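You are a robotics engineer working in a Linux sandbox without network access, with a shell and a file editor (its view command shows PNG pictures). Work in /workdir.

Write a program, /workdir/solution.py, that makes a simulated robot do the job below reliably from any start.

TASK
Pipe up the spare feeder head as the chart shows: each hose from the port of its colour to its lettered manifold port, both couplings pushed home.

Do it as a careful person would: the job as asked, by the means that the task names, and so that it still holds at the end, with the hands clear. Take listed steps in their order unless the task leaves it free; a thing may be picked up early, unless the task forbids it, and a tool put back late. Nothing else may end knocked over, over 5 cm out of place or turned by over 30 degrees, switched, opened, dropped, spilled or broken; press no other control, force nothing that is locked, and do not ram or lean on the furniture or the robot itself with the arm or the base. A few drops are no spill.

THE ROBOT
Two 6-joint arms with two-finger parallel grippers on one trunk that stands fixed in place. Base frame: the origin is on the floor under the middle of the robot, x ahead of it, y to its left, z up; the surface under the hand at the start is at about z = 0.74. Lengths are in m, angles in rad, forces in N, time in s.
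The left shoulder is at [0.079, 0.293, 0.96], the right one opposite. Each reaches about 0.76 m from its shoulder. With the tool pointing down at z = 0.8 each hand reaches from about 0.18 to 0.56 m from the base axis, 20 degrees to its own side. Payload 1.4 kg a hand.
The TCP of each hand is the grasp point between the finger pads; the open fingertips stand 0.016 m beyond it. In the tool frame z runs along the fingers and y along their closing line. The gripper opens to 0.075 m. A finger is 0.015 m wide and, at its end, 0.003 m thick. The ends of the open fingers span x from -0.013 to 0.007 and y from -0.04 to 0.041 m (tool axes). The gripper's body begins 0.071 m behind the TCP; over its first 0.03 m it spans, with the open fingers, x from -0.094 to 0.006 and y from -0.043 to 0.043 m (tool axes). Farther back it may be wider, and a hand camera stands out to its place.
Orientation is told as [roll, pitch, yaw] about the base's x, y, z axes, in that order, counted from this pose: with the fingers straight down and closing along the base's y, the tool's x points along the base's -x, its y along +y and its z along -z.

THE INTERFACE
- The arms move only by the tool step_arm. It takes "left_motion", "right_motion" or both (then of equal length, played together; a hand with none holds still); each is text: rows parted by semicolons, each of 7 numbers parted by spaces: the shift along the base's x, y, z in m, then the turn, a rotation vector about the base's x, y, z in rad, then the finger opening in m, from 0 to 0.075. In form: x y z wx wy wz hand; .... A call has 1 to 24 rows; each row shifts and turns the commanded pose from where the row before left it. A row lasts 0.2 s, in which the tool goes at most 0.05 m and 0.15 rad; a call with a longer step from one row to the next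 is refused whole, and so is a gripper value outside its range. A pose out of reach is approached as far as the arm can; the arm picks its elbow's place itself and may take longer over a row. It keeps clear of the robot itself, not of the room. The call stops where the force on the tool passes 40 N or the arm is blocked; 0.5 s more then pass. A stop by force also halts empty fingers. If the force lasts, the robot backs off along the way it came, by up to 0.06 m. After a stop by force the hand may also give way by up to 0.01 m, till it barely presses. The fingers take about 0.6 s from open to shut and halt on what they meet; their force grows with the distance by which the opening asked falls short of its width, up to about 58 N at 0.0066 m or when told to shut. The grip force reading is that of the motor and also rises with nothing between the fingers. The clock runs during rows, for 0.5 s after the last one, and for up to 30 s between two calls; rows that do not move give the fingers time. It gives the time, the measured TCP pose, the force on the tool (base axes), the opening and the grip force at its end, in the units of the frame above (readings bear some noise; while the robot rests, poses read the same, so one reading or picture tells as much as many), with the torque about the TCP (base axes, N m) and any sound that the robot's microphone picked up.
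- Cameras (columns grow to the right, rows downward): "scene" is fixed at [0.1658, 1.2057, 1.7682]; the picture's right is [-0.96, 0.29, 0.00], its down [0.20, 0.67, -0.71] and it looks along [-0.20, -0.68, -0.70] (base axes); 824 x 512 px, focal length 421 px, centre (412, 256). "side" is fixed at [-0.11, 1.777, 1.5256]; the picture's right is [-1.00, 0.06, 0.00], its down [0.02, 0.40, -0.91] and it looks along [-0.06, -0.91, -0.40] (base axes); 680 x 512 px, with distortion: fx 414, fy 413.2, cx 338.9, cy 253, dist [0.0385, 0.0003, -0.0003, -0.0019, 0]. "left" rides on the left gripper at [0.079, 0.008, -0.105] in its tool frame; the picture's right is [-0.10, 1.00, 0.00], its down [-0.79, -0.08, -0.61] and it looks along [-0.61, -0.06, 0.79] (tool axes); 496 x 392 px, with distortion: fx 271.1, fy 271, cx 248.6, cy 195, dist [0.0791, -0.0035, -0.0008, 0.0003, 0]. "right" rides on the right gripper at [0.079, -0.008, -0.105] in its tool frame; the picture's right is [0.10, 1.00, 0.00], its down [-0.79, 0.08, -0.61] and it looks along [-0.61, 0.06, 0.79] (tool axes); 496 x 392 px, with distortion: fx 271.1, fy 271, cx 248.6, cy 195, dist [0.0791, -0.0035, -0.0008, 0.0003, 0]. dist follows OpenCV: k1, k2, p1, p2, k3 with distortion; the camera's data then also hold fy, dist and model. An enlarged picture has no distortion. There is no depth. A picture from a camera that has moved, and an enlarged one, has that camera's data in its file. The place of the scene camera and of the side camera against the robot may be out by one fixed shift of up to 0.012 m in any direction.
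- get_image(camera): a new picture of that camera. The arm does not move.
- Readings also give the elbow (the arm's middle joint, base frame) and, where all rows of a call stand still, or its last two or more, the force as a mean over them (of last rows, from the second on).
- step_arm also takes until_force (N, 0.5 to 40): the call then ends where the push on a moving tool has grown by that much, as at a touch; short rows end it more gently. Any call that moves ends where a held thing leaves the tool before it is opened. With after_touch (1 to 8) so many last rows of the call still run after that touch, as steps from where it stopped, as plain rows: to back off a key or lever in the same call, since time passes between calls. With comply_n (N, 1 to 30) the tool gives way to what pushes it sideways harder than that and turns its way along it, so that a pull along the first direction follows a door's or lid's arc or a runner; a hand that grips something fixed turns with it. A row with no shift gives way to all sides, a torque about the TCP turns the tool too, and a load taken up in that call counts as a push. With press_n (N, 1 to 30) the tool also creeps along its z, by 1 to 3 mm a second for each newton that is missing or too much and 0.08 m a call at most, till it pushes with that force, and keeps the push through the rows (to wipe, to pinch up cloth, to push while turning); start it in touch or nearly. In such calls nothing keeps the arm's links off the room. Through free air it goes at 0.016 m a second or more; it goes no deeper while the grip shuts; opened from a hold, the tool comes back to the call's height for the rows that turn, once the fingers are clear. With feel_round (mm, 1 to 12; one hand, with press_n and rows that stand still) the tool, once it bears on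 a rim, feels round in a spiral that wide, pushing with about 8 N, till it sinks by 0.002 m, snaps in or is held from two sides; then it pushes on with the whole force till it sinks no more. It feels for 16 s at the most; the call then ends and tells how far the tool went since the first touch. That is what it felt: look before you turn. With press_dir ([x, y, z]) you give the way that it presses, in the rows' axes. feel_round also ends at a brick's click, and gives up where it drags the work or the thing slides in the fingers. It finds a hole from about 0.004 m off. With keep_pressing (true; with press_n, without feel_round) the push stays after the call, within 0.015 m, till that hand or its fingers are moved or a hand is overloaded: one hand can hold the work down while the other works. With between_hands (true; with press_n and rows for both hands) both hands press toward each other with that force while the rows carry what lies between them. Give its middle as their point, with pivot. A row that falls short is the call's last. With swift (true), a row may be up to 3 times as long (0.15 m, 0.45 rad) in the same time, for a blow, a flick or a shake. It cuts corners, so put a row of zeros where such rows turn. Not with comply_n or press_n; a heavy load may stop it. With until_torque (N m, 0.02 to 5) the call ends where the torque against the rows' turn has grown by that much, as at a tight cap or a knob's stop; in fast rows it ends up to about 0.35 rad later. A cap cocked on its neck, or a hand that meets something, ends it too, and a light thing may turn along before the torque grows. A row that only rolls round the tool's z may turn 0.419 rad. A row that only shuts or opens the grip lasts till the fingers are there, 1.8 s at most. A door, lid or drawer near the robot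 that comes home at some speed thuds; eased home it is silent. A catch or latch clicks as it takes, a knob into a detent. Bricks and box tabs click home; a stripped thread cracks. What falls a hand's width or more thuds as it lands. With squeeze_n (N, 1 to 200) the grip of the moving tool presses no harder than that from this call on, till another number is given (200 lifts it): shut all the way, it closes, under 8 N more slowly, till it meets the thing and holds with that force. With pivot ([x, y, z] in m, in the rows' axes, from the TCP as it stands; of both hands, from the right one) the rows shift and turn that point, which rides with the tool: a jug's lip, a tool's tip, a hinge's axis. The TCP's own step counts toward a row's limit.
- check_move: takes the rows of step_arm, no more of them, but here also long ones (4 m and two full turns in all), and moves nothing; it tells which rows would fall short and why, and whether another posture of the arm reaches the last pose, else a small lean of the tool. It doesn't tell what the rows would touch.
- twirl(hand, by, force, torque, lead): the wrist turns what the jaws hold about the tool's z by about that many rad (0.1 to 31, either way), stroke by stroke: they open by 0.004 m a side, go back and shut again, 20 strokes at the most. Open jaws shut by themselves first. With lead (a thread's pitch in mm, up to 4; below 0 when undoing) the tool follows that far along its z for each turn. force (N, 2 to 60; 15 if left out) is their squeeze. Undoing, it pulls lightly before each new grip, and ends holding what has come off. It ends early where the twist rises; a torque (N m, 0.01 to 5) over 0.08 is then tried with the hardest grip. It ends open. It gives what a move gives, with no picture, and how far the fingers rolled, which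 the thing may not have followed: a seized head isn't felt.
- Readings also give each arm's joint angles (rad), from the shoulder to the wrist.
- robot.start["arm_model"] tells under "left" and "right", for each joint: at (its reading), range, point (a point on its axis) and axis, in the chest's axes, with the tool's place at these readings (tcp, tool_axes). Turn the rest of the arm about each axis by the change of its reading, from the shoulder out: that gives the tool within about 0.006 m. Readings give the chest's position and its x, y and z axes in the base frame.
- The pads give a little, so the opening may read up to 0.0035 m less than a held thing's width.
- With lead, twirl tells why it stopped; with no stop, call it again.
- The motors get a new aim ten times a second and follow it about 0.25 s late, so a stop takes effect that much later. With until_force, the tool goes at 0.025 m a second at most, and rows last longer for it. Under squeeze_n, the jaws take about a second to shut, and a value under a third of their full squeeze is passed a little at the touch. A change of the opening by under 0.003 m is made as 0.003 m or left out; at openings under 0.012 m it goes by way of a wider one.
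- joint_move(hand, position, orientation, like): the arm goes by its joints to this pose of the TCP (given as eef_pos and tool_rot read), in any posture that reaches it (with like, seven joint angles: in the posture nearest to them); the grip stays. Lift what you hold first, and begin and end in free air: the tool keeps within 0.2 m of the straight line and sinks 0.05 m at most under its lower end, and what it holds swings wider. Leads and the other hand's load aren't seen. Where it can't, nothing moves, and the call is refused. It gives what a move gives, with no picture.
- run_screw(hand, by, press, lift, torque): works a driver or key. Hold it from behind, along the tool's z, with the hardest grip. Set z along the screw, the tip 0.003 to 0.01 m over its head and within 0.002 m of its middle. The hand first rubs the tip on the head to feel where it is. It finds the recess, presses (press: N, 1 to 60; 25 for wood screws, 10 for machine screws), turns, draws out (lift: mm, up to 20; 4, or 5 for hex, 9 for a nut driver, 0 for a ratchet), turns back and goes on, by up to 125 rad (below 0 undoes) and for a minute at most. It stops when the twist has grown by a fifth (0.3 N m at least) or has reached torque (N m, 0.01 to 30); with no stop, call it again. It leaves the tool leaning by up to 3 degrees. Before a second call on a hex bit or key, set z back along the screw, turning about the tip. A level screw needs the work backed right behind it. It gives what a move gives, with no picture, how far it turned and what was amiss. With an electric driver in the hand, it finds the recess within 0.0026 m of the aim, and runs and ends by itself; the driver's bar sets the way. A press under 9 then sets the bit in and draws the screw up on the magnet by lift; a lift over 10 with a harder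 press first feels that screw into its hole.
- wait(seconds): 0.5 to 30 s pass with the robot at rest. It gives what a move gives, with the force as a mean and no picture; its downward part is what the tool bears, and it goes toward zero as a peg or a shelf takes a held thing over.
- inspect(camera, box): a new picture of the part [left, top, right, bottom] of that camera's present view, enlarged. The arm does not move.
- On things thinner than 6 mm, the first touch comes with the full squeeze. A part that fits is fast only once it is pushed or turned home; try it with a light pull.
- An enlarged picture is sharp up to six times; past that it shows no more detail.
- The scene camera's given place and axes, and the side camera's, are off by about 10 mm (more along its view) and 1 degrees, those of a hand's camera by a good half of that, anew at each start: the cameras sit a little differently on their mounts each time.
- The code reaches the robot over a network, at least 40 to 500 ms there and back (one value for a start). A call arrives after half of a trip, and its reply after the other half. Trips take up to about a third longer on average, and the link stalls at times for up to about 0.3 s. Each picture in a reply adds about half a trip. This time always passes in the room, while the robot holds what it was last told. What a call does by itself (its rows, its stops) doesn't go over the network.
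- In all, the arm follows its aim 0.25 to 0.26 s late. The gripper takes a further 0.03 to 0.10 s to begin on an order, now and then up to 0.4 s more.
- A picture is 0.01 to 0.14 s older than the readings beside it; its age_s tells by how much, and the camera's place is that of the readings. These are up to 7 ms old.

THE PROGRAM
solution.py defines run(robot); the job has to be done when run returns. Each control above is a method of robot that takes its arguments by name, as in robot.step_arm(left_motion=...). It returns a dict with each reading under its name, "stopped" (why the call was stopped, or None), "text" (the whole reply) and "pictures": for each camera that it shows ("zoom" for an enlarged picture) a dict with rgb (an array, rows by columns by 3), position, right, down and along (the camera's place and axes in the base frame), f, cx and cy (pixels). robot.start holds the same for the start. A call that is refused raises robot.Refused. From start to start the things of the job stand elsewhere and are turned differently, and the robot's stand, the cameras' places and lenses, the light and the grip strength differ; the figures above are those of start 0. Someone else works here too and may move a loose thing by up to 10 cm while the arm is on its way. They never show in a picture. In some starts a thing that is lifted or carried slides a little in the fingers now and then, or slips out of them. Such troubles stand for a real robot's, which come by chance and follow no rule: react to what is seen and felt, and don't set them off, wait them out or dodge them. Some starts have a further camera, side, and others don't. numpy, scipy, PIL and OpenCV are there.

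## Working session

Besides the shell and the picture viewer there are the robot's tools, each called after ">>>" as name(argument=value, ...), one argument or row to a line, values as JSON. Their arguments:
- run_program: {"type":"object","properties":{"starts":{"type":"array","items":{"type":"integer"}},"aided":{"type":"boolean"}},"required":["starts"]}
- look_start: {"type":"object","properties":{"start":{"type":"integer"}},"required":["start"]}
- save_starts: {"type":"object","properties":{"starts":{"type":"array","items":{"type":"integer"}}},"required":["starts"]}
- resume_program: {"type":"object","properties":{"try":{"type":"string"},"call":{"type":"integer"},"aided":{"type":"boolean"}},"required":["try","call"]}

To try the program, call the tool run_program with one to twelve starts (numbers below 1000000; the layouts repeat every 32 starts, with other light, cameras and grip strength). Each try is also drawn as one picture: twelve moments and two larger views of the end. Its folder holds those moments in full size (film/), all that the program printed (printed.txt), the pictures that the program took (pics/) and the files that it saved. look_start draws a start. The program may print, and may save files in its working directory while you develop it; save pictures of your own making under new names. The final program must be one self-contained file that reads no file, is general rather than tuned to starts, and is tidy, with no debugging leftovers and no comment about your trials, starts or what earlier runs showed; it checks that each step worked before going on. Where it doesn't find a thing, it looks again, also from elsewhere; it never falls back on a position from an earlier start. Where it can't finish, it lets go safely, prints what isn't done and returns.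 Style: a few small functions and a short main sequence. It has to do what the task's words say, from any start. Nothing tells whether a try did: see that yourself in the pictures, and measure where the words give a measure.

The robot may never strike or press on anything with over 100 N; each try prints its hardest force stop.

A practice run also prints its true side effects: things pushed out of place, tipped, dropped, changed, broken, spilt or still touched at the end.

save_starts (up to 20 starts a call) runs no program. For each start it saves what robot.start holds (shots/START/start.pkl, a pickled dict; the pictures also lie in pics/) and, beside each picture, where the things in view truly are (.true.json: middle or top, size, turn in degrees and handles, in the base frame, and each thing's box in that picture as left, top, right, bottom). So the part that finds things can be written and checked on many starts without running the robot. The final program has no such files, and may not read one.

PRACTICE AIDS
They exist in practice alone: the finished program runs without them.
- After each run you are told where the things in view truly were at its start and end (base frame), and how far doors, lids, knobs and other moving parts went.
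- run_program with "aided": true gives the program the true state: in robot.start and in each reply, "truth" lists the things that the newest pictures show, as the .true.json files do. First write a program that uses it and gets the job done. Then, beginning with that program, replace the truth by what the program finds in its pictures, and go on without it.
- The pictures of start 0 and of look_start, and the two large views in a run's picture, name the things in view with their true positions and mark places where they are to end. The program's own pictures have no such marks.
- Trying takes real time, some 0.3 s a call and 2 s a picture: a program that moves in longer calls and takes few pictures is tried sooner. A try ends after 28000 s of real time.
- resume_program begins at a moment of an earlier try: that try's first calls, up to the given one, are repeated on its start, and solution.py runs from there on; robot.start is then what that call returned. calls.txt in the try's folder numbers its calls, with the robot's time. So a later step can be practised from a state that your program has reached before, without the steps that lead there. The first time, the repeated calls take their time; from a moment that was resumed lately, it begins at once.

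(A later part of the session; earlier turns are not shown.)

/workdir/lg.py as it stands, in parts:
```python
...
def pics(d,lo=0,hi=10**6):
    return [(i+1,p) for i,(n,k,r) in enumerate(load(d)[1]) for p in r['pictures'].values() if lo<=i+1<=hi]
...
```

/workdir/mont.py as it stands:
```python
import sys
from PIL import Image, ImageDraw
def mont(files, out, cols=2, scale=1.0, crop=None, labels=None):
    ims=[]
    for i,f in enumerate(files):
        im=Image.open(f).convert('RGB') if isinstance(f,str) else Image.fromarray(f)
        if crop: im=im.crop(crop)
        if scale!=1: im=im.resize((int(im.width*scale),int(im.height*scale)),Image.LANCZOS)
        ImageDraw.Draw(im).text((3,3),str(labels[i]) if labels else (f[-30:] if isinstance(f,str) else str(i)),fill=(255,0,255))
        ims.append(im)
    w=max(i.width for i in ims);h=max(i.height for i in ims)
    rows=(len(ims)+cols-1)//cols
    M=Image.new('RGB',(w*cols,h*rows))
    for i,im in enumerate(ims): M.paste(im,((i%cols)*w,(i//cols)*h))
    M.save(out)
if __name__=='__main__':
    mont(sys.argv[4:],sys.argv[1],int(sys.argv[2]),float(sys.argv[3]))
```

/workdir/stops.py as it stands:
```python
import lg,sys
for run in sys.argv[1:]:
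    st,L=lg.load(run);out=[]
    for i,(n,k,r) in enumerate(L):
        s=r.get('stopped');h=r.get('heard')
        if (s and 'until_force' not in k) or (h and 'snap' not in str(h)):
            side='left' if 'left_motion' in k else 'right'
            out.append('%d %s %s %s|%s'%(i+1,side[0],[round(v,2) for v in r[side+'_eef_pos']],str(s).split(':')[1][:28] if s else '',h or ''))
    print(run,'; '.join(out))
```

>>> run_program(
  starts=[48,49,50,51,52,53,54,55,56,57,58,59],
)

```text
start 48: the program ran to its end; ended at 1128 s after 539 calls; force stops 0; side effects: none; picture: runs/033_start48/film.png
truly, at the start (base frame, m): green hose middle [0.361, 0.474, 0.744]; green coupling middle [0.459, 0.556, 0.748], turned -64.0 degrees; green coupling middle [0.486, 0.502, 0.748], turned -64.0 degrees; red hose middle [0.543, 0.399, 0.744]; red coupling middle [0.67, 0.396, 0.748], turned -105.0 degrees; red coupling middle [0.654, 0.338, 0.748], turned -105.0 degrees; blue hose middle [0.596, 0.177, 0.744]; blue coupling middle [0.645, 0.061, 0.748], turned -168.0 degrees; blue coupling middle [0.587, 0.048, 0.748], turned -168.0 degrees; yellow hose middle [0.321, -0.211, 0.744]; yellow coupling middle [0.441, -0.167, 0.748], turned -84.0 degrees; yellow coupling middle [0.447, -0.226, 0.749], turned -83.0 degrees; white hose middle [0.494, -0.232, 0.744]; white coupling middle [0.62, -0.209, 0.748], turned -93.0 degrees; white coupling middle [0.616, -0.269, 0.748], turned -93.0 degrees; end cone middle [0.483, -0.655, 0.751], turned -90.0 degrees
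truly, at the end (base frame, m): green hose middle [0.345, -0.011, 0.762]; green coupling middle [0.467, 0.032, 0.78], turned -90.0 degrees; green coupling middle [0.467, -0.063, 0.78], turned -90.0 degrees; red hose middle [0.357, 0.099, 0.761]; red coupling middle [0.467, 0.212, 0.78], turned -89.0 degrees; red coupling middle [0.467, -0.017, 0.78], turned -90.0 degrees; blue hose middle [0.356, 0.009, 0.765]; blue coupling middle [0.467, 0.122, 0.78], turned -90.0 degrees; blue coupling middle [0.467, -0.107, 0.78], turned -90.0 degrees; yellow hose middle [0.347, 0.237, 0.762]; yellow coupling middle [0.467, 0.307, 0.78], turned -90.0 degrees; yellow coupling middle [0.467, 0.167, 0.78], turned -90.0 degrees; white hose middle [0.351, 0.17, 0.761]; white coupling middle [0.467, 0.262, 0.78], turned -90.0 degrees; white coupling middle [0.467, 0.078, 0.78], turned -90.0 degrees; jogger pad middle [0.323, 0.635, 0.751], turned 0.0 degrees
All five hoses are piped up.

start 49: the program ran to its end; ended at 1491 s after 678 calls; force stops 1, the hardest at 46 N; side effects: none; picture: runs/033_start49/film.png
truly, at the start (base frame, m): green hose middle [0.552, 0.428, 0.744]; green coupling middle [0.668, 0.48, 0.748], turned -80.0 degrees; green coupling middle [0.679, 0.421, 0.748], turned -80.0 degrees; red hose middle [0.552, 0.4, 0.749]; red coupling middle [0.669, 0.367, 0.748], turned -110.0 degrees; red coupling middle [0.65, 0.314, 0.748], turned -109.0 degrees; blue hose middle [0.636, 0.265, 0.745]; blue coupling middle [0.663, 0.166, 0.748], turned 168.0 degrees; blue coupling middle [0.604, 0.178, 0.748], turned 168.0 degrees; yellow hose middle [0.391, -0.102, 0.745]; yellow coupling middle [0.526, -0.093, 0.748], turned -101.0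 degrees; yellow coupling middle [0.493, -0.182, 0.749], turned -110.0 degrees; white hose middle [0.509, -0.169, 0.744]; white coupling middle [0.637, -0.173, 0.748], turned -104.0 degrees; white coupling middle [0.62, -0.231, 0.748], turned -106.0 degrees; end cone middle [0.483, -0.605, 0.751], turned -90.0 degrees
truly, at the end (base frame, m): green hose middle [0.346, 0.035, 0.763]; green coupling middle [0.467, -0.012, 0.78], turned 90.0 degrees; green coupling middle [0.467, 0.083, 0.78], turned 90.0 degrees; red hose middle [0.358, 0.157, 0.762]; red coupling middle [0.467, 0.262, 0.78], turned -89.0 degrees; red coupling middle [0.467, 0.033, 0.78], turned -90.0 degrees; blue hose middle [0.374, 0.07, 0.766]; blue coupling middle [0.467, 0.172, 0.78], turned -89.0 degrees; blue coupling middle [0.467, -0.057, 0.779], turned -91.0 degrees; yellow hose middle [0.347, 0.286, 0.764]; yellow coupling middle [0.467, 0.357, 0.78], turned -90.0 degrees; yellow coupling middle [0.467, 0.218, 0.78], turned -90.0 degrees; white hose middle [0.35, 0.22, 0.762]; white coupling middle [0.467, 0.312, 0.78], turned -89.0 degrees; white coupling middle [0.467, 0.128, 0.78], turned -90.0 degrees; jogger pad middle [0.323, 0.685, 0.751], turned 0.0 degrees
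All five hoses are piped up.

start 50: the program ran to its end; ended at 1231 s after 570 calls; force stops 0; side effects: none; picture: runs/033_start50/film.png
truly, at the start (base frame, m): green hose middle [0.32, 0.558, 0.744]; green coupling middle [0.446, 0.576, 0.748], turned -95.0 degrees; green coupling middle [0.44, 0.516, 0.748], turned -95.0 degrees; red hose middle [0.488, 0.375, 0.76]; red coupling middle [0.602, 0.421, 0.749], turned -82.0 degrees; red coupling middle [0.61, 0.363, 0.749], turned -80.0 degrees; blue hose middle [0.594, 0.197, 0.744]; blue coupling middle [0.663, 0.105, 0.748], turned -140.0 degrees; blue coupling middle [0.617, 0.067, 0.748], turned -140.0 degrees; yellow hose middle [0.498, -0.122, 0.744]; yellow coupling middle [0.629, -0.12, 0.748], turned -108.0 degrees; yellow coupling middle [0.61, -0.177, 0.748], turned -108.0 degrees; white hose middle [0.444, -0.269, 0.744]; white coupling middle [0.563, -0.223, 0.748], turned -82.0 degrees; white coupling middle [0.571, -0.282, 0.748], turned -82.0 degrees; end cone middle [0.483, -0.605, 0.751], turned -90.0 degrees
truly, at the end (base frame, m): green hose middle [0.344, 0.034, 0.766]; green coupling middle [0.467, 0.082, 0.78], turned -90.0 degrees; green coupling middle [0.467, -0.013, 0.78], turned -90.0 degrees; red hose middle [0.36, 0.132, 0.761]; red coupling middle [0.467, 0.262, 0.78], turned -88.0 degrees; red coupling middle [0.467, 0.033, 0.779], turned -88.0 degrees; blue hose middle [0.363, 0.076, 0.764]; blue coupling middle [0.467, 0.172, 0.78], turned -90.0 degrees; blue coupling middle [0.467, -0.057, 0.78], turned -90.0 degrees; yellow hose middle [0.347, 0.281, 0.763]; yellow coupling middle [0.467, 0.357, 0.78], turned -90.0 degrees; yellow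 coupling middle [0.467, 0.217, 0.78], turned -90.0 degrees; white hose middle [0.351, 0.219, 0.761]; white coupling middle [0.467, 0.312, 0.78], turned -90.0 degrees; white coupling middle [0.467, 0.127, 0.78], turned -90.0 degrees; jogger pad middle [0.323, 0.685, 0.751], turned 0.0 degrees
All five hoses are piped up.

start 51: the program ran to its end; ended at 2016 s after 900 calls; force stops 2, the hardest at 51 N; side effects: none; picture: runs/033_start51/film.png
truly, at the start (base frame, m): green hose middle [0.521, 0.469, 0.744]; green coupling middle [0.612, 0.558, 0.748], turned -59.0 degrees; green coupling middle [0.643, 0.506, 0.748], turned -59.0 degrees; red hose middle [0.482, 0.374, 0.761]; red coupling middle [0.593, 0.422, 0.749], turned -78.0 degrees; red coupling middle [0.607, 0.363, 0.749], turned -77.0 degrees; blue hose middle [0.596, 0.219, 0.744]; blue coupling middle [0.642, 0.1, 0.748], turned -172.0 degrees; blue coupling middle [0.582, 0.091, 0.748], turned -171.0 degrees; yellow hose middle [0.417, -0.115, 0.744]; yellow coupling middle [0.544, -0.125, 0.748], turned -108.0 degrees; yellow coupling middle [0.525, -0.182, 0.748], turned -108.0 degrees; white hose middle [0.491, -0.247, 0.744]; white coupling middle [0.603, -0.186, 0.748], turned -75.0 degrees; white coupling middle [0.619, -0.244, 0.748], turned -75.0 degrees; end cone middle [0.483, -0.605, 0.751], turned -90.0 degrees
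truly, at the end (base frame, m): green hose middle [0.345, 0.038, 0.762]; green coupling middle [0.467, 0.082, 0.78], turned -89.0 degrees; green coupling middle [0.466, -0.012, 0.78], turned -90.0 degrees; red hose middle [0.359, 0.163, 0.772]; red coupling middle [0.467, 0.262, 0.78], turned -88.0 degrees; red coupling middle [0.466, 0.033, 0.78], turned -92.0 degrees; blue hose middle [0.319, 0.506, 0.759]; blue coupling middle [0.292, 0.436, 0.748], turned 130.0 degrees; blue coupling middle [0.452, 0.484, 0.752], turned -69.0 degrees; yellow hose middle [0.346, 0.285, 0.769]; yellow coupling middle [0.467, 0.358, 0.78], turned -90.0 degrees; yellow coupling middle [0.467, 0.218, 0.78], turned -90.0 degrees; white hose middle [0.353, 0.203, 0.764]; white coupling middle [0.467, 0.312, 0.78], turned -88.0 degrees; white coupling middle [0.467, 0.128, 0.779], turned -90.0 degrees; thumb nut middle [0.388, 0.646, 0.748], turned -90.0 degrees
        ^^^^^^^^^^^^^^^^^^^^^^^^^^^^^
RuntimeError: dev cap

start 52: the program ran to its end; ended at 1184 s after 555 calls; force stops 0; side effects: none; picture: runs/033_start52/film.png
truly, at the start (base frame, m): green hose middle [0.388, 0.595, 0.744]; green coupling middle [0.514, 0.564, 0.748], turned -123.0 degrees; green coupling middle [0.482, 0.513, 0.748], turned -123.0 degrees; red hose middle [0.489, 0.394, 0.744]; red coupling middle [0.586, 0.431, 0.748], turned -58.0 degrees; red coupling middle [0.618, 0.38, 0.748], turned -58.0 degrees; blue hose middle [0.595, 0.14, 0.744]; blue coupling middle [0.651, 0.032, 0.748], turned -158.0 degrees; blue coupling middle [0.595, 0.009, 0.748], turned -158.0 degrees; yellow hose middle [0.509, -0.099, 0.778]; yellow coupling middle [0.621, -0.078, 0.75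], turned -109.0 degrees; yellow coupling middle [0.613, -0.15, 0.751], turned -111.0 degrees; white hose middle [0.407, -0.221, 0.744]; white coupling middle [0.534, -0.225, 0.748], turned -106.0 degrees; white coupling middle [0.518, -0.283, 0.748], turned -106.0 degrees; end cone middle [0.483, -0.605, 0.751], turned -90.0 degrees
truly, at the end (base frame, m): green hose middle [0.345, 0.026, 0.762]; green coupling middle [0.467, 0.083, 0.78], turned -90.0 degrees; green coupling middle [0.467, -0.013, 0.78], turned -90.0 degrees; red hose middle [0.367, 0.166, 0.761]; red coupling middle [0.467, 0.262, 0.78], turned -89.0 degrees; red coupling middle [0.467, 0.032, 0.78], turned -90.0 degrees; blue hose middle [0.357, 0.063, 0.762]; blue coupling middle [0.467, 0.172, 0.78], turned -90.0 degrees; blue coupling middle [0.467, -0.057, 0.78], turned -90.0 degrees; yellow hose middle [0.349, 0.296, 0.796]; yellow coupling middle [0.467, 0.357, 0.78], turned -88.0 degrees; yellow coupling middle [0.467, 0.217, 0.78], turned -90.0 degrees; white hose middle [0.35, 0.219, 0.761]; white coupling middle [0.467, 0.312, 0.78], turned -89.0 degrees; white coupling middle [0.467, 0.127, 0.78], turned -90.0 degrees; jogger pad middle [0.323, 0.685, 0.751], turned 0.0 degrees
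All five hoses are piped up.

start 53: the program ran to its end; ended at 1131 s after 551 calls; force stops 0; side effects: none; picture: runs/033_start53/film.png
truly, at the start (base frame, m): green hose middle [0.328, 0.552, 0.744]; green coupling middle [0.444, 0.604, 0.748], turned -80.0 degrees; green coupling middle [0.455, 0.545, 0.748], turned -80.0 degrees; red hose middle [0.327, 0.462, 0.744]; red coupling middle [0.453, 0.482, 0.748], turned -94.0 degrees; red coupling middle [0.448, 0.422, 0.748], turned -94.0 degrees; blue hose middle [0.59, 0.115, 0.744]; blue coupling middle [0.647, 0.013, 0.748], turned -150.0 degrees; blue coupling middle [0.595, -0.017, 0.748], turned -150.0 degrees; yellow hose middle [0.455, -0.146, 0.744]; yellow coupling middle [0.581, -0.121, 0.748], turned -92.0 degrees; yellow coupling middle [0.578, -0.181, 0.748], turned -92.0 degrees; white hose middle [0.313, -0.257, 0.744]; white coupling middle [0.429, -0.206, 0.748], turned -80.0 degrees; white coupling middle [0.44, -0.265, 0.748], turned -80.0 degrees; end cone middle [0.483, -0.605, 0.751], turned -90.0 degrees
truly, at the end (base frame, m): green hose middle [0.345, 0.035, 0.765]; green coupling middle [0.467, 0.083, 0.78], turned -90.0 degrees; green coupling middle [0.467, -0.012, 0.78], turned -90.0 degrees; red hose middle [0.357, 0.148, 0.761]; red coupling middle [0.467, 0.263, 0.78], turned -90.0 degrees; red coupling middle [0.467, 0.033, 0.78], turned -90.0 degrees; blue hose middle [0.358, 0.066, 0.767]; blue coupling middle [0.467, 0.173, 0.78], turned 51.0 degrees; blue coupling middle [0.467, -0.057, 0.78], turned -90.0 degrees; yellow hose middle [0.347, 0.287, 0.762]; yellow coupling middle [0.467, 0.358, 0.78], turned -90.0 degrees; yellow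 coupling middle [0.467, 0.218, 0.78], turned -90.0 degrees; white hose middle [0.351, 0.22, 0.761]; white coupling middle [0.467, 0.313, 0.78], turned -90.0 degrees; white coupling middle [0.467, 0.128, 0.78], turned -90.0 degrees; jogger pad middle [0.323, 0.685, 0.751], turned 0.0 degrees
All five hoses are piped up.

start 54: the program ran to its end; ended at 1636 s after 792 calls; force stops 0; side effects: none; picture: runs/033_start54/film.png
truly, at the start (base frame, m): green hose middle [0.57, 0.576, 0.744]; green coupling middle [0.7, 0.553, 0.748], turned -123.0 degrees; green coupling middle [0.667, 0.502, 0.748], turned -123.0 degrees; red hose middle [0.513, 0.398, 0.749]; red coupling middle [0.611, 0.375, 0.749], turned -87.0 degrees; red coupling middle [0.612, 0.311, 0.749], turned -90.0 degrees; blue hose middle [0.613, 0.239, 0.744]; blue coupling middle [0.661, 0.121, 0.748], turned -172.0 degrees; blue coupling middle [0.602, 0.112, 0.748], turned -172.0 degrees; yellow hose middle [0.535, -0.129, 0.744]; yellow coupling middle [0.635, -0.044, 0.748], turned -62.0 degrees; yellow coupling middle [0.653, -0.095, 0.748], turned -58.0 degrees; white hose middle [0.608, -0.277, 0.746]; white coupling middle [0.714, -0.216, 0.748], turned 127.0 degrees; white coupling middle [0.722, -0.247, 0.751], turned 96.0 degrees; jogger pad middle [0.323, 0.685, 0.751], turned 0.0 degrees
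truly, at the end (base frame, m): green hose middle [0.347, 0.018, 0.763]; green coupling middle [0.467, 0.083, 0.78], turned -90.0 degrees; green coupling middle [0.467, -0.012, 0.78], turned -90.0 degrees; red hose middle [0.399, 0.161, 0.767]; red coupling middle [0.467, 0.033, 0.78], turned -90.0 degrees; red coupling middle [0.467, 0.262, 0.78], turned -89.0 degrees; blue hose middle [0.356, 0.058, 0.764]; blue coupling middle [0.467, -0.057, 0.78], turned -91.0 degrees; yellow hose middle [0.346, 0.287, 0.763]; yellow coupling middle [0.467, 0.358, 0.78], turned -90.0 degrees; yellow coupling middle [0.467, 0.218, 0.78], turned -90.0 degrees; white hose middle [0.351, 0.22, 0.763]; white coupling middle [0.467, 0.128, 0.78], turned 90.0 degrees; jogger pad middle [0.323, 0.685, 0.751], turned 0.0 degrees; thumb nut middle [0.388, 0.646, 0.748], turned -90.0 degrees; thumb nut middle [0.388, 0.709, 0.748], turned -90.0 degrees
All five hoses are piped up.

start 55: the program ran to its end; ended at 1412 s after 633 calls; force stops 1, the hardest at 45 N; side effects: none; picture: runs/033_start55/film.png
truly, at the start (base frame, m): green hose middle [0.474, 0.445, 0.744]; green coupling middle [0.563, 0.535, 0.748], turned -59.0 degrees; green coupling middle [0.595, 0.484, 0.748], turned -58.0 degrees; red hose middle [0.344, 0.368, 0.745]; red coupling middle [0.458, 0.433, 0.749], turned -74.0 degrees; red coupling middle [0.472, 0.355, 0.748], turned -81.0 degrees; blue hose middle [0.62, 0.097, 0.744]; blue coupling middle [0.655, -0.026, 0.748], turned -178.0 degrees; blue coupling middle [0.595, -0.028, 0.748], turned -178.0 degrees; yellow hose middle [0.496, -0.225, 0.747]; yellow coupling middle [0.614, -0.174, 0.748], turned -85.0 degrees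; yellow coupling middle [0.619, -0.234, 0.748], turned -85.0 degrees; white hose middle [0.382, -0.22, 0.744]; white coupling middle [0.507, -0.193, 0.748], turned -92.0 degrees; white coupling middle [0.505, -0.253, 0.748], turned -92.0 degrees; jogger pad middle [0.323, 0.635, 0.751], turned 0.0 degrees
truly, at the end (base frame, m): green hose middle [0.345, -0.011, 0.763]; green coupling middle [0.467, 0.033, 0.78], turned -90.0 degrees; green coupling middle [0.467, -0.062, 0.78], turned -90.0 degrees; red hose middle [0.357, 0.099, 0.76]; red coupling middle [0.467, 0.212, 0.78], turned -89.0 degrees; red coupling middle [0.467, -0.017, 0.78], turned -90.0 degrees; blue hose middle [0.357, 0.007, 0.764]; blue coupling middle [0.467, 0.123, 0.78], turned -90.0 degrees; blue coupling middle [0.467, -0.107, 0.78], turned -90.0 degrees; yellow hose middle [0.347, 0.23, 0.764]; yellow coupling middle [0.467, 0.307, 0.78], turned -89.0 degrees; yellow coupling middle [0.467, 0.168, 0.78], turned -90.0 degrees; white hose middle [0.351, 0.17, 0.761]; white coupling middle [0.467, 0.263, 0.78], turned -90.0 degrees; white coupling middle [0.467, 0.078, 0.78], turned -90.0 degrees; jogger pad middle [0.323, 0.635, 0.751], turned 0.0 degrees
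All five hoses are piped up.

start 56: the program ran to its end; ended at 1080 s after 536 calls; force stops 0; side effects: none; picture: runs/033_start56/film.png
truly, at the start (base frame, m): green hose middle [0.353, 0.561, 0.744]; green coupling middle [0.482, 0.534, 0.748], turned -126.0 degrees; green coupling middle [0.447, 0.485, 0.748], turned -126.0 degrees; red hose middle [0.531, 0.355, 0.747]; red coupling middle [0.639, 0.3, 0.748], turned -122.0 degrees; red coupling middle [0.607, 0.249, 0.748], turned -122.0 degrees; blue hose middle [0.697, 0.208, 0.767]; blue coupling middle [0.668, 0.087, 0.749], turned 150.0 degrees; blue coupling middle [0.616, 0.117, 0.749], turned 150.0 degrees; yellow hose middle [0.508, -0.201, 0.744]; yellow coupling middle [0.626, -0.151, 0.748], turned -80.0 degrees; yellow coupling middle [0.636, -0.21, 0.748], turned -80.0 degrees; white hose middle [0.4, -0.361, 0.744]; white coupling middle [0.494, -0.275, 0.748], turned -61.0 degrees; white coupling middle [0.523, -0.327, 0.748], turned -61.0 degrees; end cone middle [0.483, -0.655, 0.751], turned -90.0 degrees
truly, at the end (base frame, m): green hose middle [0.345, -0.03, 0.769]; green coupling middle [0.467, 0.033, 0.78], turned -90.0 degrees; green coupling middle [0.467, -0.062, 0.78], turned -90.0 degrees; red hose middle [0.358, 0.106, 0.762]; red coupling middle [0.467, 0.212, 0.78], turned -90.0 degrees; red coupling middle [0.467, -0.017, 0.78], turned -91.0 degrees; blue hose middle [0.356, 0.006, 0.768]; blue coupling middle [0.467, 0.122, 0.78], turned -89.0 degrees; blue coupling middle [0.467, -0.107, 0.78], turned -90.0 degrees; yellow hose middle [0.347, 0.238, 0.762]; yellow coupling middle [0.467, 0.307, 0.78], turned -90.0 degrees; yellow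 coupling middle [0.467, 0.168, 0.78], turned -90.0 degrees; white hose middle [0.351, 0.17, 0.761]; white coupling middle [0.467, 0.262, 0.78], turned -90.0 degrees; white coupling middle [0.467, 0.078, 0.78], turned -90.0 degrees; jogger pad middle [0.323, 0.635, 0.751], turned 0.0 degrees
All five hoses are piped up.

start 57: the program ran to its end; ended at 999 s after 495 calls; force stops 0; side effects: none; picture: runs/033_start57/film.png
truly, at the start (base frame, m): green hose middle [0.479, 0.444, 0.744]; green coupling middle [0.572, 0.532, 0.748], turned -61.0 degrees; green coupling middle [0.602, 0.479, 0.748], turned -60.0 degrees; red hose middle [0.362, 0.444, 0.745]; red coupling middle [0.496, 0.453, 0.749], turned -100.0 degrees; red coupling middle [0.462, 0.358, 0.748], turned -115.0 degrees; blue hose middle [0.619, 0.245, 0.744]; blue coupling middle [0.645, 0.12, 0.748], turned 178.0 degrees; blue coupling middle [0.585, 0.122, 0.748], turned 178.0 degrees; yellow hose middle [0.338, -0.155, 0.744]; yellow coupling middle [0.466, -0.153, 0.748], turned -103.0 degrees; yellow coupling middle [0.452, -0.211, 0.748], turned -103.0 degrees; white hose middle [0.533, -0.326, 0.744]; white coupling middle [0.638, -0.254, 0.748], turned -69.0 degrees; white coupling middle [0.66, -0.31, 0.748], turned -69.0 degrees; jogger pad middle [0.323, 0.635, 0.751], turned 0.0 degrees
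truly, at the end (base frame, m): green hose middle [0.345, -0.014, 0.762]; green coupling middle [0.467, 0.032, 0.78], turned -90.0 degrees; green coupling middle [0.467, -0.063, 0.78], turned -90.0 degrees; red hose middle [0.357, 0.099, 0.76]; red coupling middle [0.467, 0.212, 0.78], turned -90.0 degrees; red coupling middle [0.467, -0.017, 0.78], turned -90.0 degrees; blue hose middle [0.356, 0.007, 0.763]; blue coupling middle [0.467, 0.122, 0.78], turned -89.0 degrees; blue coupling middle [0.467, -0.107, 0.78], turned -90.0 degrees; yellow hose middle [0.347, 0.237, 0.762]; yellow coupling middle [0.467, 0.307, 0.78], turned -90.0 degrees; yellow coupling middle [0.467, 0.167, 0.78], turned -90.0 degrees; white hose middle [0.351, 0.169, 0.761]; white coupling middle [0.467, 0.262, 0.78], turned -89.0 degrees; white coupling middle [0.467, 0.078, 0.78], turned -90.0 degrees; jogger pad middle [0.323, 0.635, 0.751], turned 0.0 degrees
All five hoses are piped up.

start 58: the program ran to its end; ended at 966 s after 480 calls; force stops 0; side effects: none; picture: runs/033_start58/film.png
truly, at the start (base frame, m): green hose middle [0.594, 0.549, 0.75]; green coupling middle [0.715, 0.582, 0.748], turned -87.0 degrees; green coupling middle [0.718, 0.522, 0.748], turned -87.0 degrees; red hose middle [0.46, 0.619, 0.744]; red coupling middle [0.584, 0.59, 0.748], turned -117.0 degrees; red coupling middle [0.557, 0.537, 0.748], turned -117.0 degrees; blue hose middle [0.649, 0.253, 0.744]; blue coupling middle [0.696, 0.134, 0.748], turned -172.0 degrees; blue coupling middle [0.636, 0.126, 0.748], turned -172.0 degrees; yellow hose middle [0.518, -0.011, 0.744]; yellow coupling middle [0.645, 0.014, 0.748], turned -95.0 degrees; yellow coupling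 middle [0.64, -0.046, 0.748], turned -95.0 degrees; white hose middle [0.408, -0.117, 0.744]; white coupling middle [0.535, -0.108, 0.748], turned -100.0 degrees; white coupling middle [0.525, -0.167, 0.748], turned -100.0 degrees; end cone middle [0.533, -0.505, 0.751], turned -90.0 degrees
truly, at the end (base frame, m): green hose middle [0.395, 0.139, 0.766]; green coupling middle [0.517, 0.182, 0.78], turned -89.0 degrees; green coupling middle [0.517, 0.087, 0.78], turned -90.0 degrees; red hose middle [0.407, 0.248, 0.761]; red coupling middle [0.517, 0.362, 0.78], turned -89.0 degrees; red coupling middle [0.517, 0.133, 0.78], turned -90.0 degrees; blue hose middle [0.406, 0.157, 0.766]; blue coupling middle [0.517, 0.043, 0.78], turned 90.0 degrees; blue coupling middle [0.517, 0.272, 0.78], turned 91.0 degrees; yellow hose middle [0.397, 0.382, 0.762]; yellow coupling middle [0.517, 0.457, 0.78], turned -90.0 degrees; yellow coupling middle [0.517, 0.317, 0.78], turned -90.0 degrees; white hose middle [0.4, 0.319, 0.762]; white coupling middle [0.517, 0.412, 0.78], turned -89.0 degrees; white coupling middle [0.517, 0.227, 0.78], turned -90.0 degrees; end cone middle [0.533, -0.505, 0.751], turned -90.0 degrees
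All five hoses are piped up.

start 59: the program ran to its end; ended at 2059 s after 900 calls; force stops 2, the hardest at 49 N; side effects: none; picture: runs/033_start59/film.png
truly, at the start (base frame, m): green hose middle [0.472, 0.478, 0.744]; green coupling middle [0.593, 0.525, 0.748], turned -82.0 degrees; green coupling middle [0.597, 0.465, 0.748], turned -82.0 degrees; red hose middle [0.333, 0.463, 0.746]; red coupling middle [0.459, 0.425, 0.749], turned -120.0 degrees; red coupling middle [0.411, 0.362, 0.748], turned -128.0 degrees; blue hose middle [0.605, 0.124, 0.744]; blue coupling middle [0.643, 0.002, 0.748], turned -176.0 degrees; blue coupling middle [0.583, -0.002, 0.748], turned -176.0 degrees; yellow hose middle [0.441, -0.189, 0.744]; yellow coupling middle [0.568, -0.176, 0.748], turned -98.0 degrees; yellow coupling middle [0.56, -0.235, 0.748], turned -98.0 degrees; white hose middle [0.432, -0.316, 0.744]; white coupling middle [0.556, -0.284, 0.748], turned -89.0 degrees; white coupling middle [0.556, -0.344, 0.748], turned -89.0 degrees; end cone middle [0.483, -0.655, 0.751], turned -90.0 degrees
truly, at the end (base frame, m): green hose middle [0.342, -0.006, 0.754]; green coupling middle [0.443, 0.102, 0.749], turned -50.0 degrees; green coupling middle [0.467, -0.062, 0.78], turned -90.0 degrees; red hose middle [0.368, 0.078, 0.773]; red coupling middle [0.467, 0.212, 0.78], turned -90.0 degrees; red coupling middle [0.467, -0.017, 0.78], turned -91.0 degrees; blue hose middle [0.356, 0.007, 0.763]; blue coupling middle [0.467, 0.123, 0.78], turned -90.0 degrees; blue coupling middle [0.467, -0.107, 0.78], turned -91.0 degrees; yellow hose middle [0.347, 0.237, 0.762]; yellow coupling middle [0.467, 0.308, 0.78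], turned -90.0 degrees; yellow coupling middle [0.467, 0.168, 0.78], turned -90.0 degrees; white hose middle [0.351, 0.171, 0.76]; white coupling middle [0.467, 0.263, 0.78], turned -90.0 degrees; white coupling middle [0.467, 0.078, 0.78], turned -90.0 degrees; hose chart middle [0.794, 0.02, 0.873], turned -96.0 degrees
        ^^^^^^^^^^^^^^^^^^^^^^^^^^^^^
RuntimeError: dev cap
```

```bash
cd /workdir; mkdir -p old/v5 && cp src/*.py old/v5/; python sm.py 033; python stops.py 033_start49 033_start51 033_start55 033_start59; cat fl.sh cl.py mm.py
```

```text
033_start48 
  R@51  P.* P..*
  W@121  r25v P.* P..*
  Y@212  r54v P.* P.*
  B@286  l72v P.* P.*
  G@361  l25v P.* l72v ? ? P/v P/.*g
  S@473 0123456789  end@539 1764 cpu 60
033_start49 
  R@51  P.* ? P..*
  W@124  r25v P.g* P/.*
  Y@207  r54v P.* P.*
  B@283  l54v P.* ? ? ?g Uv P.* P..g*
  G@423  l90v P.* l54v P/.v l72V P/.vg Uv P.* P.*g
  S@601 0123456789  end@678 2451 cpu 85
033_start50 
  R@51  l90v l144v l54v l54v P.* P..*
  W@184  r54v P.* P.*
  Y@262  r25v P.* P.*
  B@336  l72v P.* P/.*
  G@411  l25v P.* P..*g
  S@505 0123456789  end@570 1987 cpu 73
033_start51 
  R@51  l90v P.* P..*
  W@135  r54~ r54v P.* P.*
  Y@219  l90v P.* P.*
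  B@292  P..* P.v r25/x ? ? l72V ? ? ?g Uv P.* P.*
  G@456  l25v P.* P.*g
  S@537 01234567!89
  R@601  l54v ? ? P/v P/.*g
  S@664 01234!56789
  B@734  l25~ l54x l54v l25/xg Uv P/.* ? ? ?g Uv r54v l54v l25v l90v P  end@900 3148 cpu 113
033_start52 
  R@51  l90v l72v l72~ l90v P.* P.*
  W@161  r25v l25v P/.* P.*
  Y@250  r25v P.* P.*
  B@326  l72v P.* P..*
  G@410  P.* P..*g
  S@491 0123456789  end@555 1803 cpu 73
033_start53 
  R@51  P.* P.*
  W@111  ? ? r108~ ? r72~ ? ? r72~ ? ? r144~ ? r108~ ? ? ? ? ? r25~ ? ? r25/v P.* P.*
  Y@258  r54v P.* P.*
  B@333  l54v P.* P.*
  G@407  P.* P..*g
  S@486 0123456789  end@551 1650 cpu 69
033_start54 
  R@51  l108v P.* l54v l72v ? P/x l72vg Uv P.* l54v l54v l54v r25vg Uv P.* l72v ? ? P/.*
  W@337  r126v P.* P.*
  Y@414  r25v P.* P.*
  B@490  P.* P..*
  G@560  l72v l72v P.* ? ? ?g Uv P.* P..*g
  S@724 0123456789  end@792 2571 cpu 99
033_start55 
  R@51  P.* P..*
  W@126  r54v P.* P.*
  Y@203  r54v P.* P.*
  B@279  l90v l54v P/.* P/.*
  G@367  l126v l72v P.* l72v l72V ? ? ?g Uv P.* P/..*g
  S@554 0123456789  end@633 2255 cpu 76
033_start56 
  R@51  P.* P.*
  W@114  r25v P.* P.*
  Y@191  r54v l54v P.* P.*
  B@286  l72v P.* P..*
  G@376  l25v P.* P/..*g
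  S@470 0123456789  end@536 1710 cpu 60
033_start57 
  R@51  P.* P.*
  W@111  r25v P.* P..*
  Y@196  l54v P.* P/.*
  B@270  l72v P.* P.*
  G@346  P.* P..*g
  S@429 0123456789  end@495 1583 cpu 54
033_start58 
  R@51  P/.* P.*
  W@111  r54v P.* P.*
  Y@188  l90v P.* P/.*
  B@262  l72V l54v P.* P/.*
  G@349  P.* P.*g
  S@416 0123456789  end@480 1577 cpu 56
033_start59 
  R@51  P.* P..*
  W@122  r25v l25v P/.* P.*
  Y@215  r25v P.* P.*
  B@288  l90V P.* P.*
  G@361  l90v P.* ? P~ ? ? P.....V ? ? l72v ? P/..*g
  S@570 01234567!89
  R@634  ? ? ?g Uv P.* ? ? ?g Uv P.* ? ? ?g Uv P.* ? ? P/x ? l54V P/x P..*g
  S@862 012345  end@900 3283 cpu 107
033_start49 339 l [0.39, 0.17, 0.79] |pop; 506 l [0.38, -0.04, 0.82]  the force on the tool passe|; 529 l [0.4, 0.08, 0.79] |pop; 605 l [0.45, 0.31, 0.79]  the arm was blocked; the co|
033_start51 380 l [0.39, 0.05, 0.85]  the force on the tool passe|; 381 l [0.38, 0.04, 0.76] |pop; 393 l [0.4, 0.17, 0.79] |pop; 541 l [0.45, 0.31, 0.79]  the arm was blocked; the co|; 548 l [0.45, 0.26, 0.79]  the arm was blocked; the co|; 626 l [0.35, 0.17, 0.86]  the force on the tool passe|; 627 l [0.34, 0.18, 0.76] |pop; 661 l [0.45, 0.36, 0.79]  the arm was blocked; the co|; 668 l [0.45, 0.31, 0.79]  the arm was blocked; the co|; 675 l [0.45, 0.26, 0.79]  the arm was blocked; the co|; 767 l [0.39, 0.0, 0.78]  the force on the tool chang|thud; 774 l [0.39, -0.06, 0.79] |pop; 823 l [0.39, 0.17, 0.79] |pop
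033_start55 452 l [0.37, -0.08, 0.84]  the force on the tool passe|; 467 l [0.39, 0.03, 0.79] |pop; 551 l [0.45, 0.31, 0.79]  the arm was blocked; the co|; 558 l [0.45, 0.26, 0.79]  the arm was blocked; the co|; 565 l [0.45, 0.21, 0.79]  the arm was blocked; the co|
033_start59 298 l [0.34, -0.12, 0.84]  the held thing left the too|thud; 501 l [0.38, -0.05, 0.84]  the force on the tool passe|pop; 567 l [0.45, 0.31, 0.79]  the arm was blocked; the co|; 574 l [0.45, 0.26, 0.79]  the arm was blocked; the co|; 642 l [0.4, 0.21, 0.79] |pop; 688 l [0.4, 0.21, 0.79] |pop; 737 l [0.4, 0.21, 0.79] |pop; 800 l [0.38, 0.04, 0.85]  the force on the tool passe|pop; 859 l [0.45, 0.31, 0.79]  the arm was blocked; the co|; 866 l [0.45, 0.26, 0.79]  the arm was blocked; the co|
#!/bin/sh
# compact log: fl.sh RUN [lo hi]
grep -v -e cand -e " push " -e sighting -e eased -e " down \[" -e "\] at " -e "\] gap" -e chart -e "\] picked" -e "\] close [LR]" -e "\] landings" -e regrip runs/$1/dbg.txt | sed -e 's/np.float64//g' -e 's/ t\(88\|89\|90\|91\|92\))/)/g' -e 's/0\.\([0-9]\)/.\1/g' -e 's/z\[[^]]*\] //' -e 's/side//' -e 's/  */ /g' -e 's/\(find [a-z]*\) \[[^]]*\]/\1/' -e 's/ \(left\|right\) \[[^]]*\]//' -e 's/\[ /[/g' -e 's/\. / /g' | awk -F'[][]' -v lo=${2:-0} -v hi=${3:-9999} '$2>=lo && $2<=hi' | cut -c1-150
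import lg,sys,numpy as np
st,L=lg.load(sys.argv[1]);side=sys.argv[4] if len(sys.argv)>4 else 'left'
for i in range(int(sys.argv[2])-1,int(sys.argv[3])):
    n,k,r=L[i]
    if side+'_eef_pos' not in r: print(i+1,n);continue
    rows=[x for x in k.get(side+'_motion','').split(';') if x]
    tot=np.array([x.split() for x in rows],float)[:,:3].sum(0) if rows else 0
    print(i+1,len(rows),np.round(tot,3),np.round(r[side+'_eef_pos'],3),np.degrees(r[side+'_tool_rot']).round(),np.round(r[side+'_force']),r[side+'_width'],np.round(r[side+'_joint angles'],2)[[0,1,3,4,5,6]],str(r['stopped'] or '')[:60],r.get('heard') or '')
import sys,lg
from mont import mont
def mm(spec,cols=4,scale=0.7,flip=True,out='v/a.png'):
    I=[];Lb=[]
    for run,calls in spec:
        P=dict(lg.pics(run))
        for c in calls:
            im=lg.img(P[c]);I.append(im[::-1,::-1].copy() if flip else im);Lb.append('%s:%d'%(run.split('start')[-1],c))
    mont(I,out,cols,scale,labels=Lb)
if __name__=='__main__':
    spec=[]
    for a in sys.argv[3:]:
        r,c=a.split(':');spec.append((r,[int(x) for x in c.split(',')]))
    mm(spec,int(sys.argv[1]),float(sys.argv[2]))
```

```bash
cd /workdir && ./fl.sh 033_start51 290 460; python cl.py 033_start51 296 345
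```

```text
[292] find blue L c.77 s.025 [.623 .1 ] h-82 -1 PLUG 
[294] near 1.25 .79 [3 4 -2.]
[294] a [0 0 -0.] [0 0.]
[299] spread 1.0 [.3603 -.0371]
[305] sight fit .67 hold [-4.4 -.7 3.6 2.8 -.3 .3]
[305] ring .78 [.2 -0 .7]
[314] drawn .0158 None
[316] sight fit .67 hold [-3.8 -.3 3.5 2.8 -.3 .3]
[316] ring .78 [-.3 -.2 .8]
[334] find blue L c.86 s.025 [.39 .05] h-30 +1 PLUG 
[336] near 1.23 .77 [5 -6 -0.]
[336] a [0 0 0.] [0 0.]
[346] sight fit .39 hold [.1 .2 3.2 -1.2 5.5 .1]
[346] spot [-.12 -.22 -.03] -47.0 .42
[347] set down True .0156 None 
[351] find blue R c2.46 s.025 [.4 .007] h-27 +1 
[355] near 1.23 .78 [-2 1 3.]
[355] a [-.0101 -.0229 -0 ] [0 .5]
[360] bad width .0086 None
[366] find blue None 
[368] find blue None 
[371] find blue L c2.65 s.072 [.38 .048] h-42 +1 
[374] a [0 0 0.] [.9 0 ]
[379] spot [-.14 -.16 -.03] -62.0 .52
[381] set down False .0073 None 
[385] find blue None 
[387] find blue None 
[389] find blue None 
[393] drawn .016 poppop None
[393] unplugged .016 pop None
[393] spot [-.02 -.32 -.03] -32.0 .44
[397] set down True .016 None 
[401] find blue L c.00 s.025 [.408 -.148] h-20 -1 PLUG 
[403] near 1.25 .78 [1 1 1.]
[403] a [0 0 0.] [0 0.]
[408] spread .75 [.3709 -.0187]
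[414] sight fit .68 hold [-1.4 .2 -1.7 -.3 -1.1 -.4]
[414] ring .68 [.1 .2 1 ]
[430] find blue L c.00 s.025 [.353 -.017] h-32 +1 PLUG 
[432] near 1.22 .76 [6 -4 2.]
[432] a [0 0 0.] [0 0.]
[440] sight fit .70 hold [2.1 .6 -1.6 -6.6 -.2 .2]
[440] ring .84 [-.2 -1.8 1.2]
[456] find green L c1.30 s.025 [.63 .479] h29 +1 
[458] near 1.26 .77 [-2 0 -1.]
[458] a [-0 0 -0.] [0 0.]
296 7 [-0.001  0.001 -0.032] [0.635 0.121 0.774] [ 15. -29. -87.] [ 1. -0. -1.] 0.0339 [ 0.26  1.23  0.75  0.72  1.19 -1.11]  
297 11 [ 0.     0.    -0.022] [0.636 0.12  0.766] [ 15. -30. -87.] [-3.  1.  0.] 0.0339 [ 0.26  1.24  0.77  0.69  1.19 -1.11] stopped in row 8 (left hand): the force on the tool changed  
298 4 [ 0.    -0.    -0.002] [0.636 0.119 0.764] [ 15. -29. -87.] [1. 1. 4.] 0.034 [ 0.26  1.26  0.75  0.7   1.19 -1.11]  
299 2 [0. 0. 0.] [0.635 0.119 0.765] [ 15. -30. -87.] [-2.  1.  3.] 0.0158 [ 0.26  1.25  0.75  0.7   1.18 -1.11]  
300 24 [-0.007 -0.054  0.548] [0.626 0.065 1.308] [163. -68. 137.] [ 4. -0.  0.] 0.0158 [ 0.18  0.7   0.76 -0.44  0.74  0.31]  
301 16 [-0.166 -0.145 -0.025] [ 0.465 -0.081  1.282] [ 115.  -81. -127.] [ 2. -2.  0.] 0.0158 [ 0.97  0.39  1.    0.09  2.32 -0.21]  
302 24 [-0.062  0.201 -0.447] [0.402 0.123 0.839] [ 14. -37. -10.] [ 0. -0.  0.] 0.0158 [0.65 0.33 2.12 0.21 2.07 0.42]  
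303 8 [-0.012  0.049 -0.046] [0.388 0.173 0.791] [  1. -32.   3.] [ 1. -1. -1.] 0.0158 [ 0.44  0.33  2.33 -0.01  1.83  0.42]  
304 7 [ 0.017 -0.003 -0.001] [0.406 0.169 0.792] [ -1. -32.   3.] [-1.  1.  0.] 0.0158 [ 0.42  0.37  2.27 -0.02  1.8   0.4 ]  
305 inspect
306 7 [0.016 0.001 0.003] [0.422 0.17  0.796] [ -1. -32.   3.] [-1. -1.  0.] 0.0158 [0.4  0.4  2.21 0.01 1.78 0.38]  
307 7 [ 0.007 -0.    -0.   ] [0.429 0.168 0.795] [ -1. -32.   3.] [-1. -0. -0.] 0.0158 [0.39 0.42 2.17 0.03 1.79 0.38]  
308 1 [ 0.002 -0.    -0.   ] [0.43  0.168 0.795] [ -1. -32.   3.] [-1.  1. -1.] 0.0158 [0.39 0.43 2.16 0.04 1.79 0.38]  
309 2 [ 0.014 -0.003  0.006] [0.431 0.169 0.795] [ -0. -32.   3.] [-4. -0. -0.] 0.0158 [0.39 0.43 2.15 0.05 1.79 0.38]  
310 2 [ 0.013 -0.002  0.007] [0.432 0.169 0.795] [ -1. -32.   3.] [-6.  1.  1.] 0.0158 [0.39 0.43 2.15 0.04 1.79 0.38]  
311 2 [ 0.012 -0.002  0.008] [0.433 0.169 0.796] [ -1. -32.   3.] [-11.   0.   2.] 0.0158 [0.39 0.43 2.15 0.05 1.78 0.38]  
312 2 [ 0.012 -0.002  0.009] [0.433 0.169 0.797] [ -1. -32.   3.] [-12.   0.   1.] 0.0158 [0.39 0.43 2.15 0.04 1.79 0.38]  
313 5 [-0.051  0.009 -0.03 ] [0.429 0.169 0.794] [ -0. -32.   3.] [-0.  1.  0.] 0.0158 [0.39 0.43 2.16 0.04 1.79 0.38]  
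314 11 [-0.05   0.002  0.   ] [0.38  0.172 0.794] [ -0. -31.   2.] [ 1. -0. -1.] 0.0158 [ 0.44  0.3   2.35 -0.    1.81  0.42]  
315 7 [ 0.021 -0.002 -0.   ] [0.4   0.168 0.794] [ -1. -32.   3.] [-1.  0. -0.] 0.0158 [ 0.43  0.34  2.3  -0.02  1.81  0.42]  
316 inspect
317 7 [0.023 0.002 0.002] [0.424 0.172 0.798] [ -1. -33.   3.] [-1. -0.  0.] 0.0158 [0.4  0.39 2.21 0.01 1.8  0.39]  
318 6 [ 0.004 -0.001 -0.001] [0.428 0.171 0.797] [ -1. -32.   3.] [-1. -0.  0.] 0.0158 [0.39 0.41 2.17 0.04 1.78 0.38]  
319 1 [ 0.002 -0.     0.   ] [0.43  0.17  0.797] [ -1. -32.   3.] [-1.  0. -0.] 0.0158 [0.39 0.42 2.16 0.05 1.78 0.38]  
320 1 [ 0.002 -0.    -0.   ] [0.431 0.17  0.797] [ -1. -32.   3.] [-2.  0.  0.] 0.0158 [0.39 0.42 2.15 0.05 1.78 0.37]  
321 2 [ 0.014 -0.003  0.006] [0.434 0.17  0.796] [ -1. -32.   3.] [-4.  1. -1.] 0.0158 [0.38 0.43 2.15 0.04 1.78 0.37]  
322 1 [ 0.002 -0.    -0.   ] [0.434 0.171 0.796] [ -1. -32.   3.] [-6. -1.  1.] 0.0158 [0.38 0.43 2.14 0.05 1.78 0.37]  
323 2 [ 0.013 -0.002  0.007] [0.436 0.171 0.798] [ -1. -32.   3.] [-7.  0. -2.] 0.0158 [0.38 0.44 2.13 0.05 1.78 0.37]  
324 2 [ 0.013 -0.002  0.007] [0.44  0.17  0.797] [ -1. -33.   3.] [-10.   0.  -2.] 0.0158 [0.38 0.44 2.13 0.04 1.78 0.37]  
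325 1 [ 0.003  0.    -0.   ] [0.441 0.171 0.798] [ -1. -32.   3.] [-12.   1.   1.] 0.0158 [0.38 0.44 2.12 0.05 1.78 0.37]  
326 2 [ 0.013 -0.002  0.008] [0.443 0.171 0.798] [ -1. -32.   3.] [-12.  -0.   4.] 0.0158 [0.38 0.45 2.11 0.06 1.78 0.37]  
327 2 [ 0.012 -0.002  0.01 ] [0.444 0.171 0.799] [ -1. -32.   3.] [-16.  -0.  -0.] 0.0158 [0.37 0.45 2.11 0.06 1.78 0.37]  
328 6 [0. 0. 0.] [0.444 0.17  0.799] [ -1. -32.   3.] [-13.   1.  -2.] 0.0158 [0.37 0.45 2.1  0.07 1.78 0.37]  
329 10 [ 0. -0. -0.] [0.448 0.17  0.8  ] [ -1. -33.   3.] [-12.   1.   2.] 0.0158 [0.37 0.45 2.11 0.04 1.78 0.37]  snap
330 6 [-0.058  0.01  -0.038] [0.444 0.17  0.797] [ -1. -32.   3.] [-1. -0.  1.] 0.0158 [0.37 0.45 2.1  0.06 1.78 0.36]  
331 2 [0. 0. 0.] [0.444 0.17  0.797] [ -1. -32.   3.] [-0.  1.  1.] 0.0318 [0.38 0.46 2.1  0.06 1.78 0.36]  
332 7 [ 0.   -0.    0.07] [0.445 0.169 0.864] [ -1. -32.   3.] [1. 0. 0.] 0.0318 [0.38 0.31 2.   0.32 1.78 0.36]  
333 14 [-0.131 -0.209  0.11 ] [ 0.315 -0.037  0.977] [  0. -11. -27.] [-1.  2. -1.] 0.0238 [0.91 0.63 1.   1.35 1.66 0.43]  
334 get_image
335 11 [ 0.035  0.121 -0.123] [0.347 0.083 0.854] [ -1. -31. -25.] [ 0. -1.  1.] 0.0338 [0.67 0.16 2.22 0.22 1.67 0.2 ]  
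336 get_image
337 10 [ 0.059 -0.032 -0.054] [0.406 0.05  0.8  ] [  0. -32. -26.] [-0.  0.  1.] 0.0338 [0.65 0.5  2.02 0.07 1.67 0.16]  
338 7 [-0.    0.   -0.03] [0.412 0.047 0.774] [ -0. -34. -26.] [-1.  1.  6.] 0.0337 [ 0.65  0.58  2.04 -0.06  1.67  0.16]  
339 11 [ 0.     0.    -0.022] [0.417 0.043 0.768] [ -1. -35. -26.] [-2.  1.  6.] 0.0337 [ 0.65  0.6   2.05 -0.12  1.67  0.16] stopped in row 8 (left hand): the force on the tool changed  
340 11 [ 0.     0.    -0.022] [0.419 0.041 0.767] [ -1. -36. -26.] [-2.  2.  6.] 0.0337 [ 0.65  0.61  2.05 -0.14  1.67  0.16] stopped in row 5 (left hand): the force on the tool changed  
341 4 [-0.012  0.008 -0.   ] [0.412 0.046 0.771] [ -1. -37. -25.] [-1. -0.  4.] 0.0337 [ 0.65  0.57  2.12 -0.19  1.67  0.16]  
342 2 [0. 0. 0.] [0.411 0.046 0.77 ] [ -2. -37. -25.] [-2.  0.  6.] 0.0156 [ 0.65  0.57  2.12 -0.2   1.66  0.16]  
343 24 [ 0.006 -0.11   0.022] [ 0.412 -0.058  0.789] [ -0. -31.   2.] [0. 1. 0.] 0.0156 [0.87 0.85 1.41 0.52 1.98 0.83]  
344 1 [0. 0. 0.] [ 0.412 -0.059  0.789] [ -0. -31.   2.] [ 0.  1. -0.] 0.0156 [0.87 0.85 1.41 0.52 1.98 0.83]  
345 6 [-0.009 -0.006  0.004] [ 0.402 -0.063  0.788] [ -2. -32.   3.] [0. 1. 1.] 0.0156 [0.89 0.83 1.47 0.47 2.   0.85]  
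```

```bash
cd /workdir && ./fl.sh 033_start59 361 640
```

```text
[361] find green L c1.30 s.090 [.479 .448] h4 +1 
[363] a [-0 0 0.] [0 0.]
[368] spot [-.05 .19 -.03] 1.0 .22
[372] set down True .0043 None 
[376] find green L c.00 s.025 [.421 .365] h-1 -1 PLUG 
[378] near 1.21 .75 [6 -1 -1.]
[378] a [0 0 0.] [0 0.]
[383] spread 1.0 [.3864 -.1657]
[390] sight fit .61 hold [-2.2 -.2 -1.1 -.1 -.4 1 ]
[390] ring .68 [0 -1 .8]
[409] find green None 
[411] find green L c.85 s.025 [.438 -.015] h0 +1 PLUG 
[414] near .25 .46 [7 -2 3.]
[414] close None
[416] find green None 
[418] find green None 
[420] find green L c1.78 s.025 [.441 -.02 ] h10 +1 PLUG 
[422] near .68 .74 [4 -2 -11.]
[422] a [-0 -0 -0.] [.1 1.4]
[430] sight fit .65 hold [-.3 .1 -2 -.1 -13.6 .9]
[430] ring .80 [.9 -.5 2.4]
[441] drawn .0158 thud None
[443] sight fit .66 hold [-1.2 .1 -1.7 -1.2 -13.4 .6]
[443] ring .45 [.4 -4 -3.9]
[455] drawn .0158 thud None
[457] sight fit .66 hold [-1 0 -1.7 -.7 -13.6 .8]
[457] ring .45 [-0 -1.7 -2 ]
[470] drawn .0158 thud None
[472] sight fit .67 hold [-1.1 -.2 -1.6 1.6 -13.4 .3]
[472] ring .42 [.3 -2.3 -.9]
[485] drawn .0158 thud None
[487] sight fit .67 hold [-1.1 -.2 -1.8 1.1 -13.4 .1]
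[487] ring .50 [-1.6 -4 -1.9]
[500] drawn .0158 thud None
[500] spot [-.16 -.31 -.03] -59.0 .08
[502] set down False .0158 None 
[506] find green None 
[508] find green None 
[511] find green L c1.00 s.072 [.396 -.019] h-0 -1 
[514] a [0 0 0.] [0 0.]
[519] spot [-.16 -.25 -.03] -59.0 .28
[521] set down True .005 None 
[525] find green None 
[527] find green L c.75 s.025 [.365 -.088] h-46 +1 PLUG 
[529] near 1.15 .76 [7 -6 -0.]
[529] a [-.0182 -.0171 -0 ] [0 2.]
[537] sight fit .65 hold [3.1 1.4 -2 -12.7 -3.8 .7]
[537] ring .77 [.7 -3.3 1.8]
[546] drawn .0167 thudpop None
[548] sight fit .66 hold [5.3 1 -2.8 -12.4 -4.4 .7]
[548] ring .61 [-.9 -.9 1.7]
[570] secured 0 True 
[577] secured 1 True 
[584] secured 2 True 
[591] secured 3 True 
[598] secured 4 True 
[605] secured 5 True 
[612] secured 6 True 
[617] secured 7 False 
[624] secured 8 True 
[632] secured 9 True 
[634] find red None 
[636] find red None 
[638] find red None 
```

```bash
cd /workdir && python -c "
import lg
for r in ('033_start59','033_start51'): print([c for c,_ in lg.pics(r) if c>290])"; python mm.py 4 0.8 033_start59:409,411,414,420,422,430,443,506,508,511,525,529
```

```text
[302, 304, 315, 333, 335, 344, 361, 363, 376, 378, 390, 409, 411, 414, 416, 418, 420, 422, 430, 443, 457, 472, 487, 506, 508, 511, 514, 525, 527, 529, 537, 548, 634, 636, 638, 650, 652, 663, 680, 682, 684, 696, 698, 709, 727, 729, 732, 746, 748, 759, 776, 778, 780, 782, 790, 792, 794, 805, 807, 816, 818, 827, 838]
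[292, 294, 305, 316, 334, 336, 346, 351, 355, 366, 368, 371, 374, 385, 387, 389, 401, 403, 414, 430, 432, 440, 456, 458, 471, 473, 485, 502, 504, 513, 601, 603, 614, 616, 618, 620, 631, 633, 642, 734, 736, 738, 740, 749, 751, 762, 764, 783, 785, 797, 813, 815, 818, 831, 835, 848, 852, 865, 867, 881, 883, 896, 898]
```

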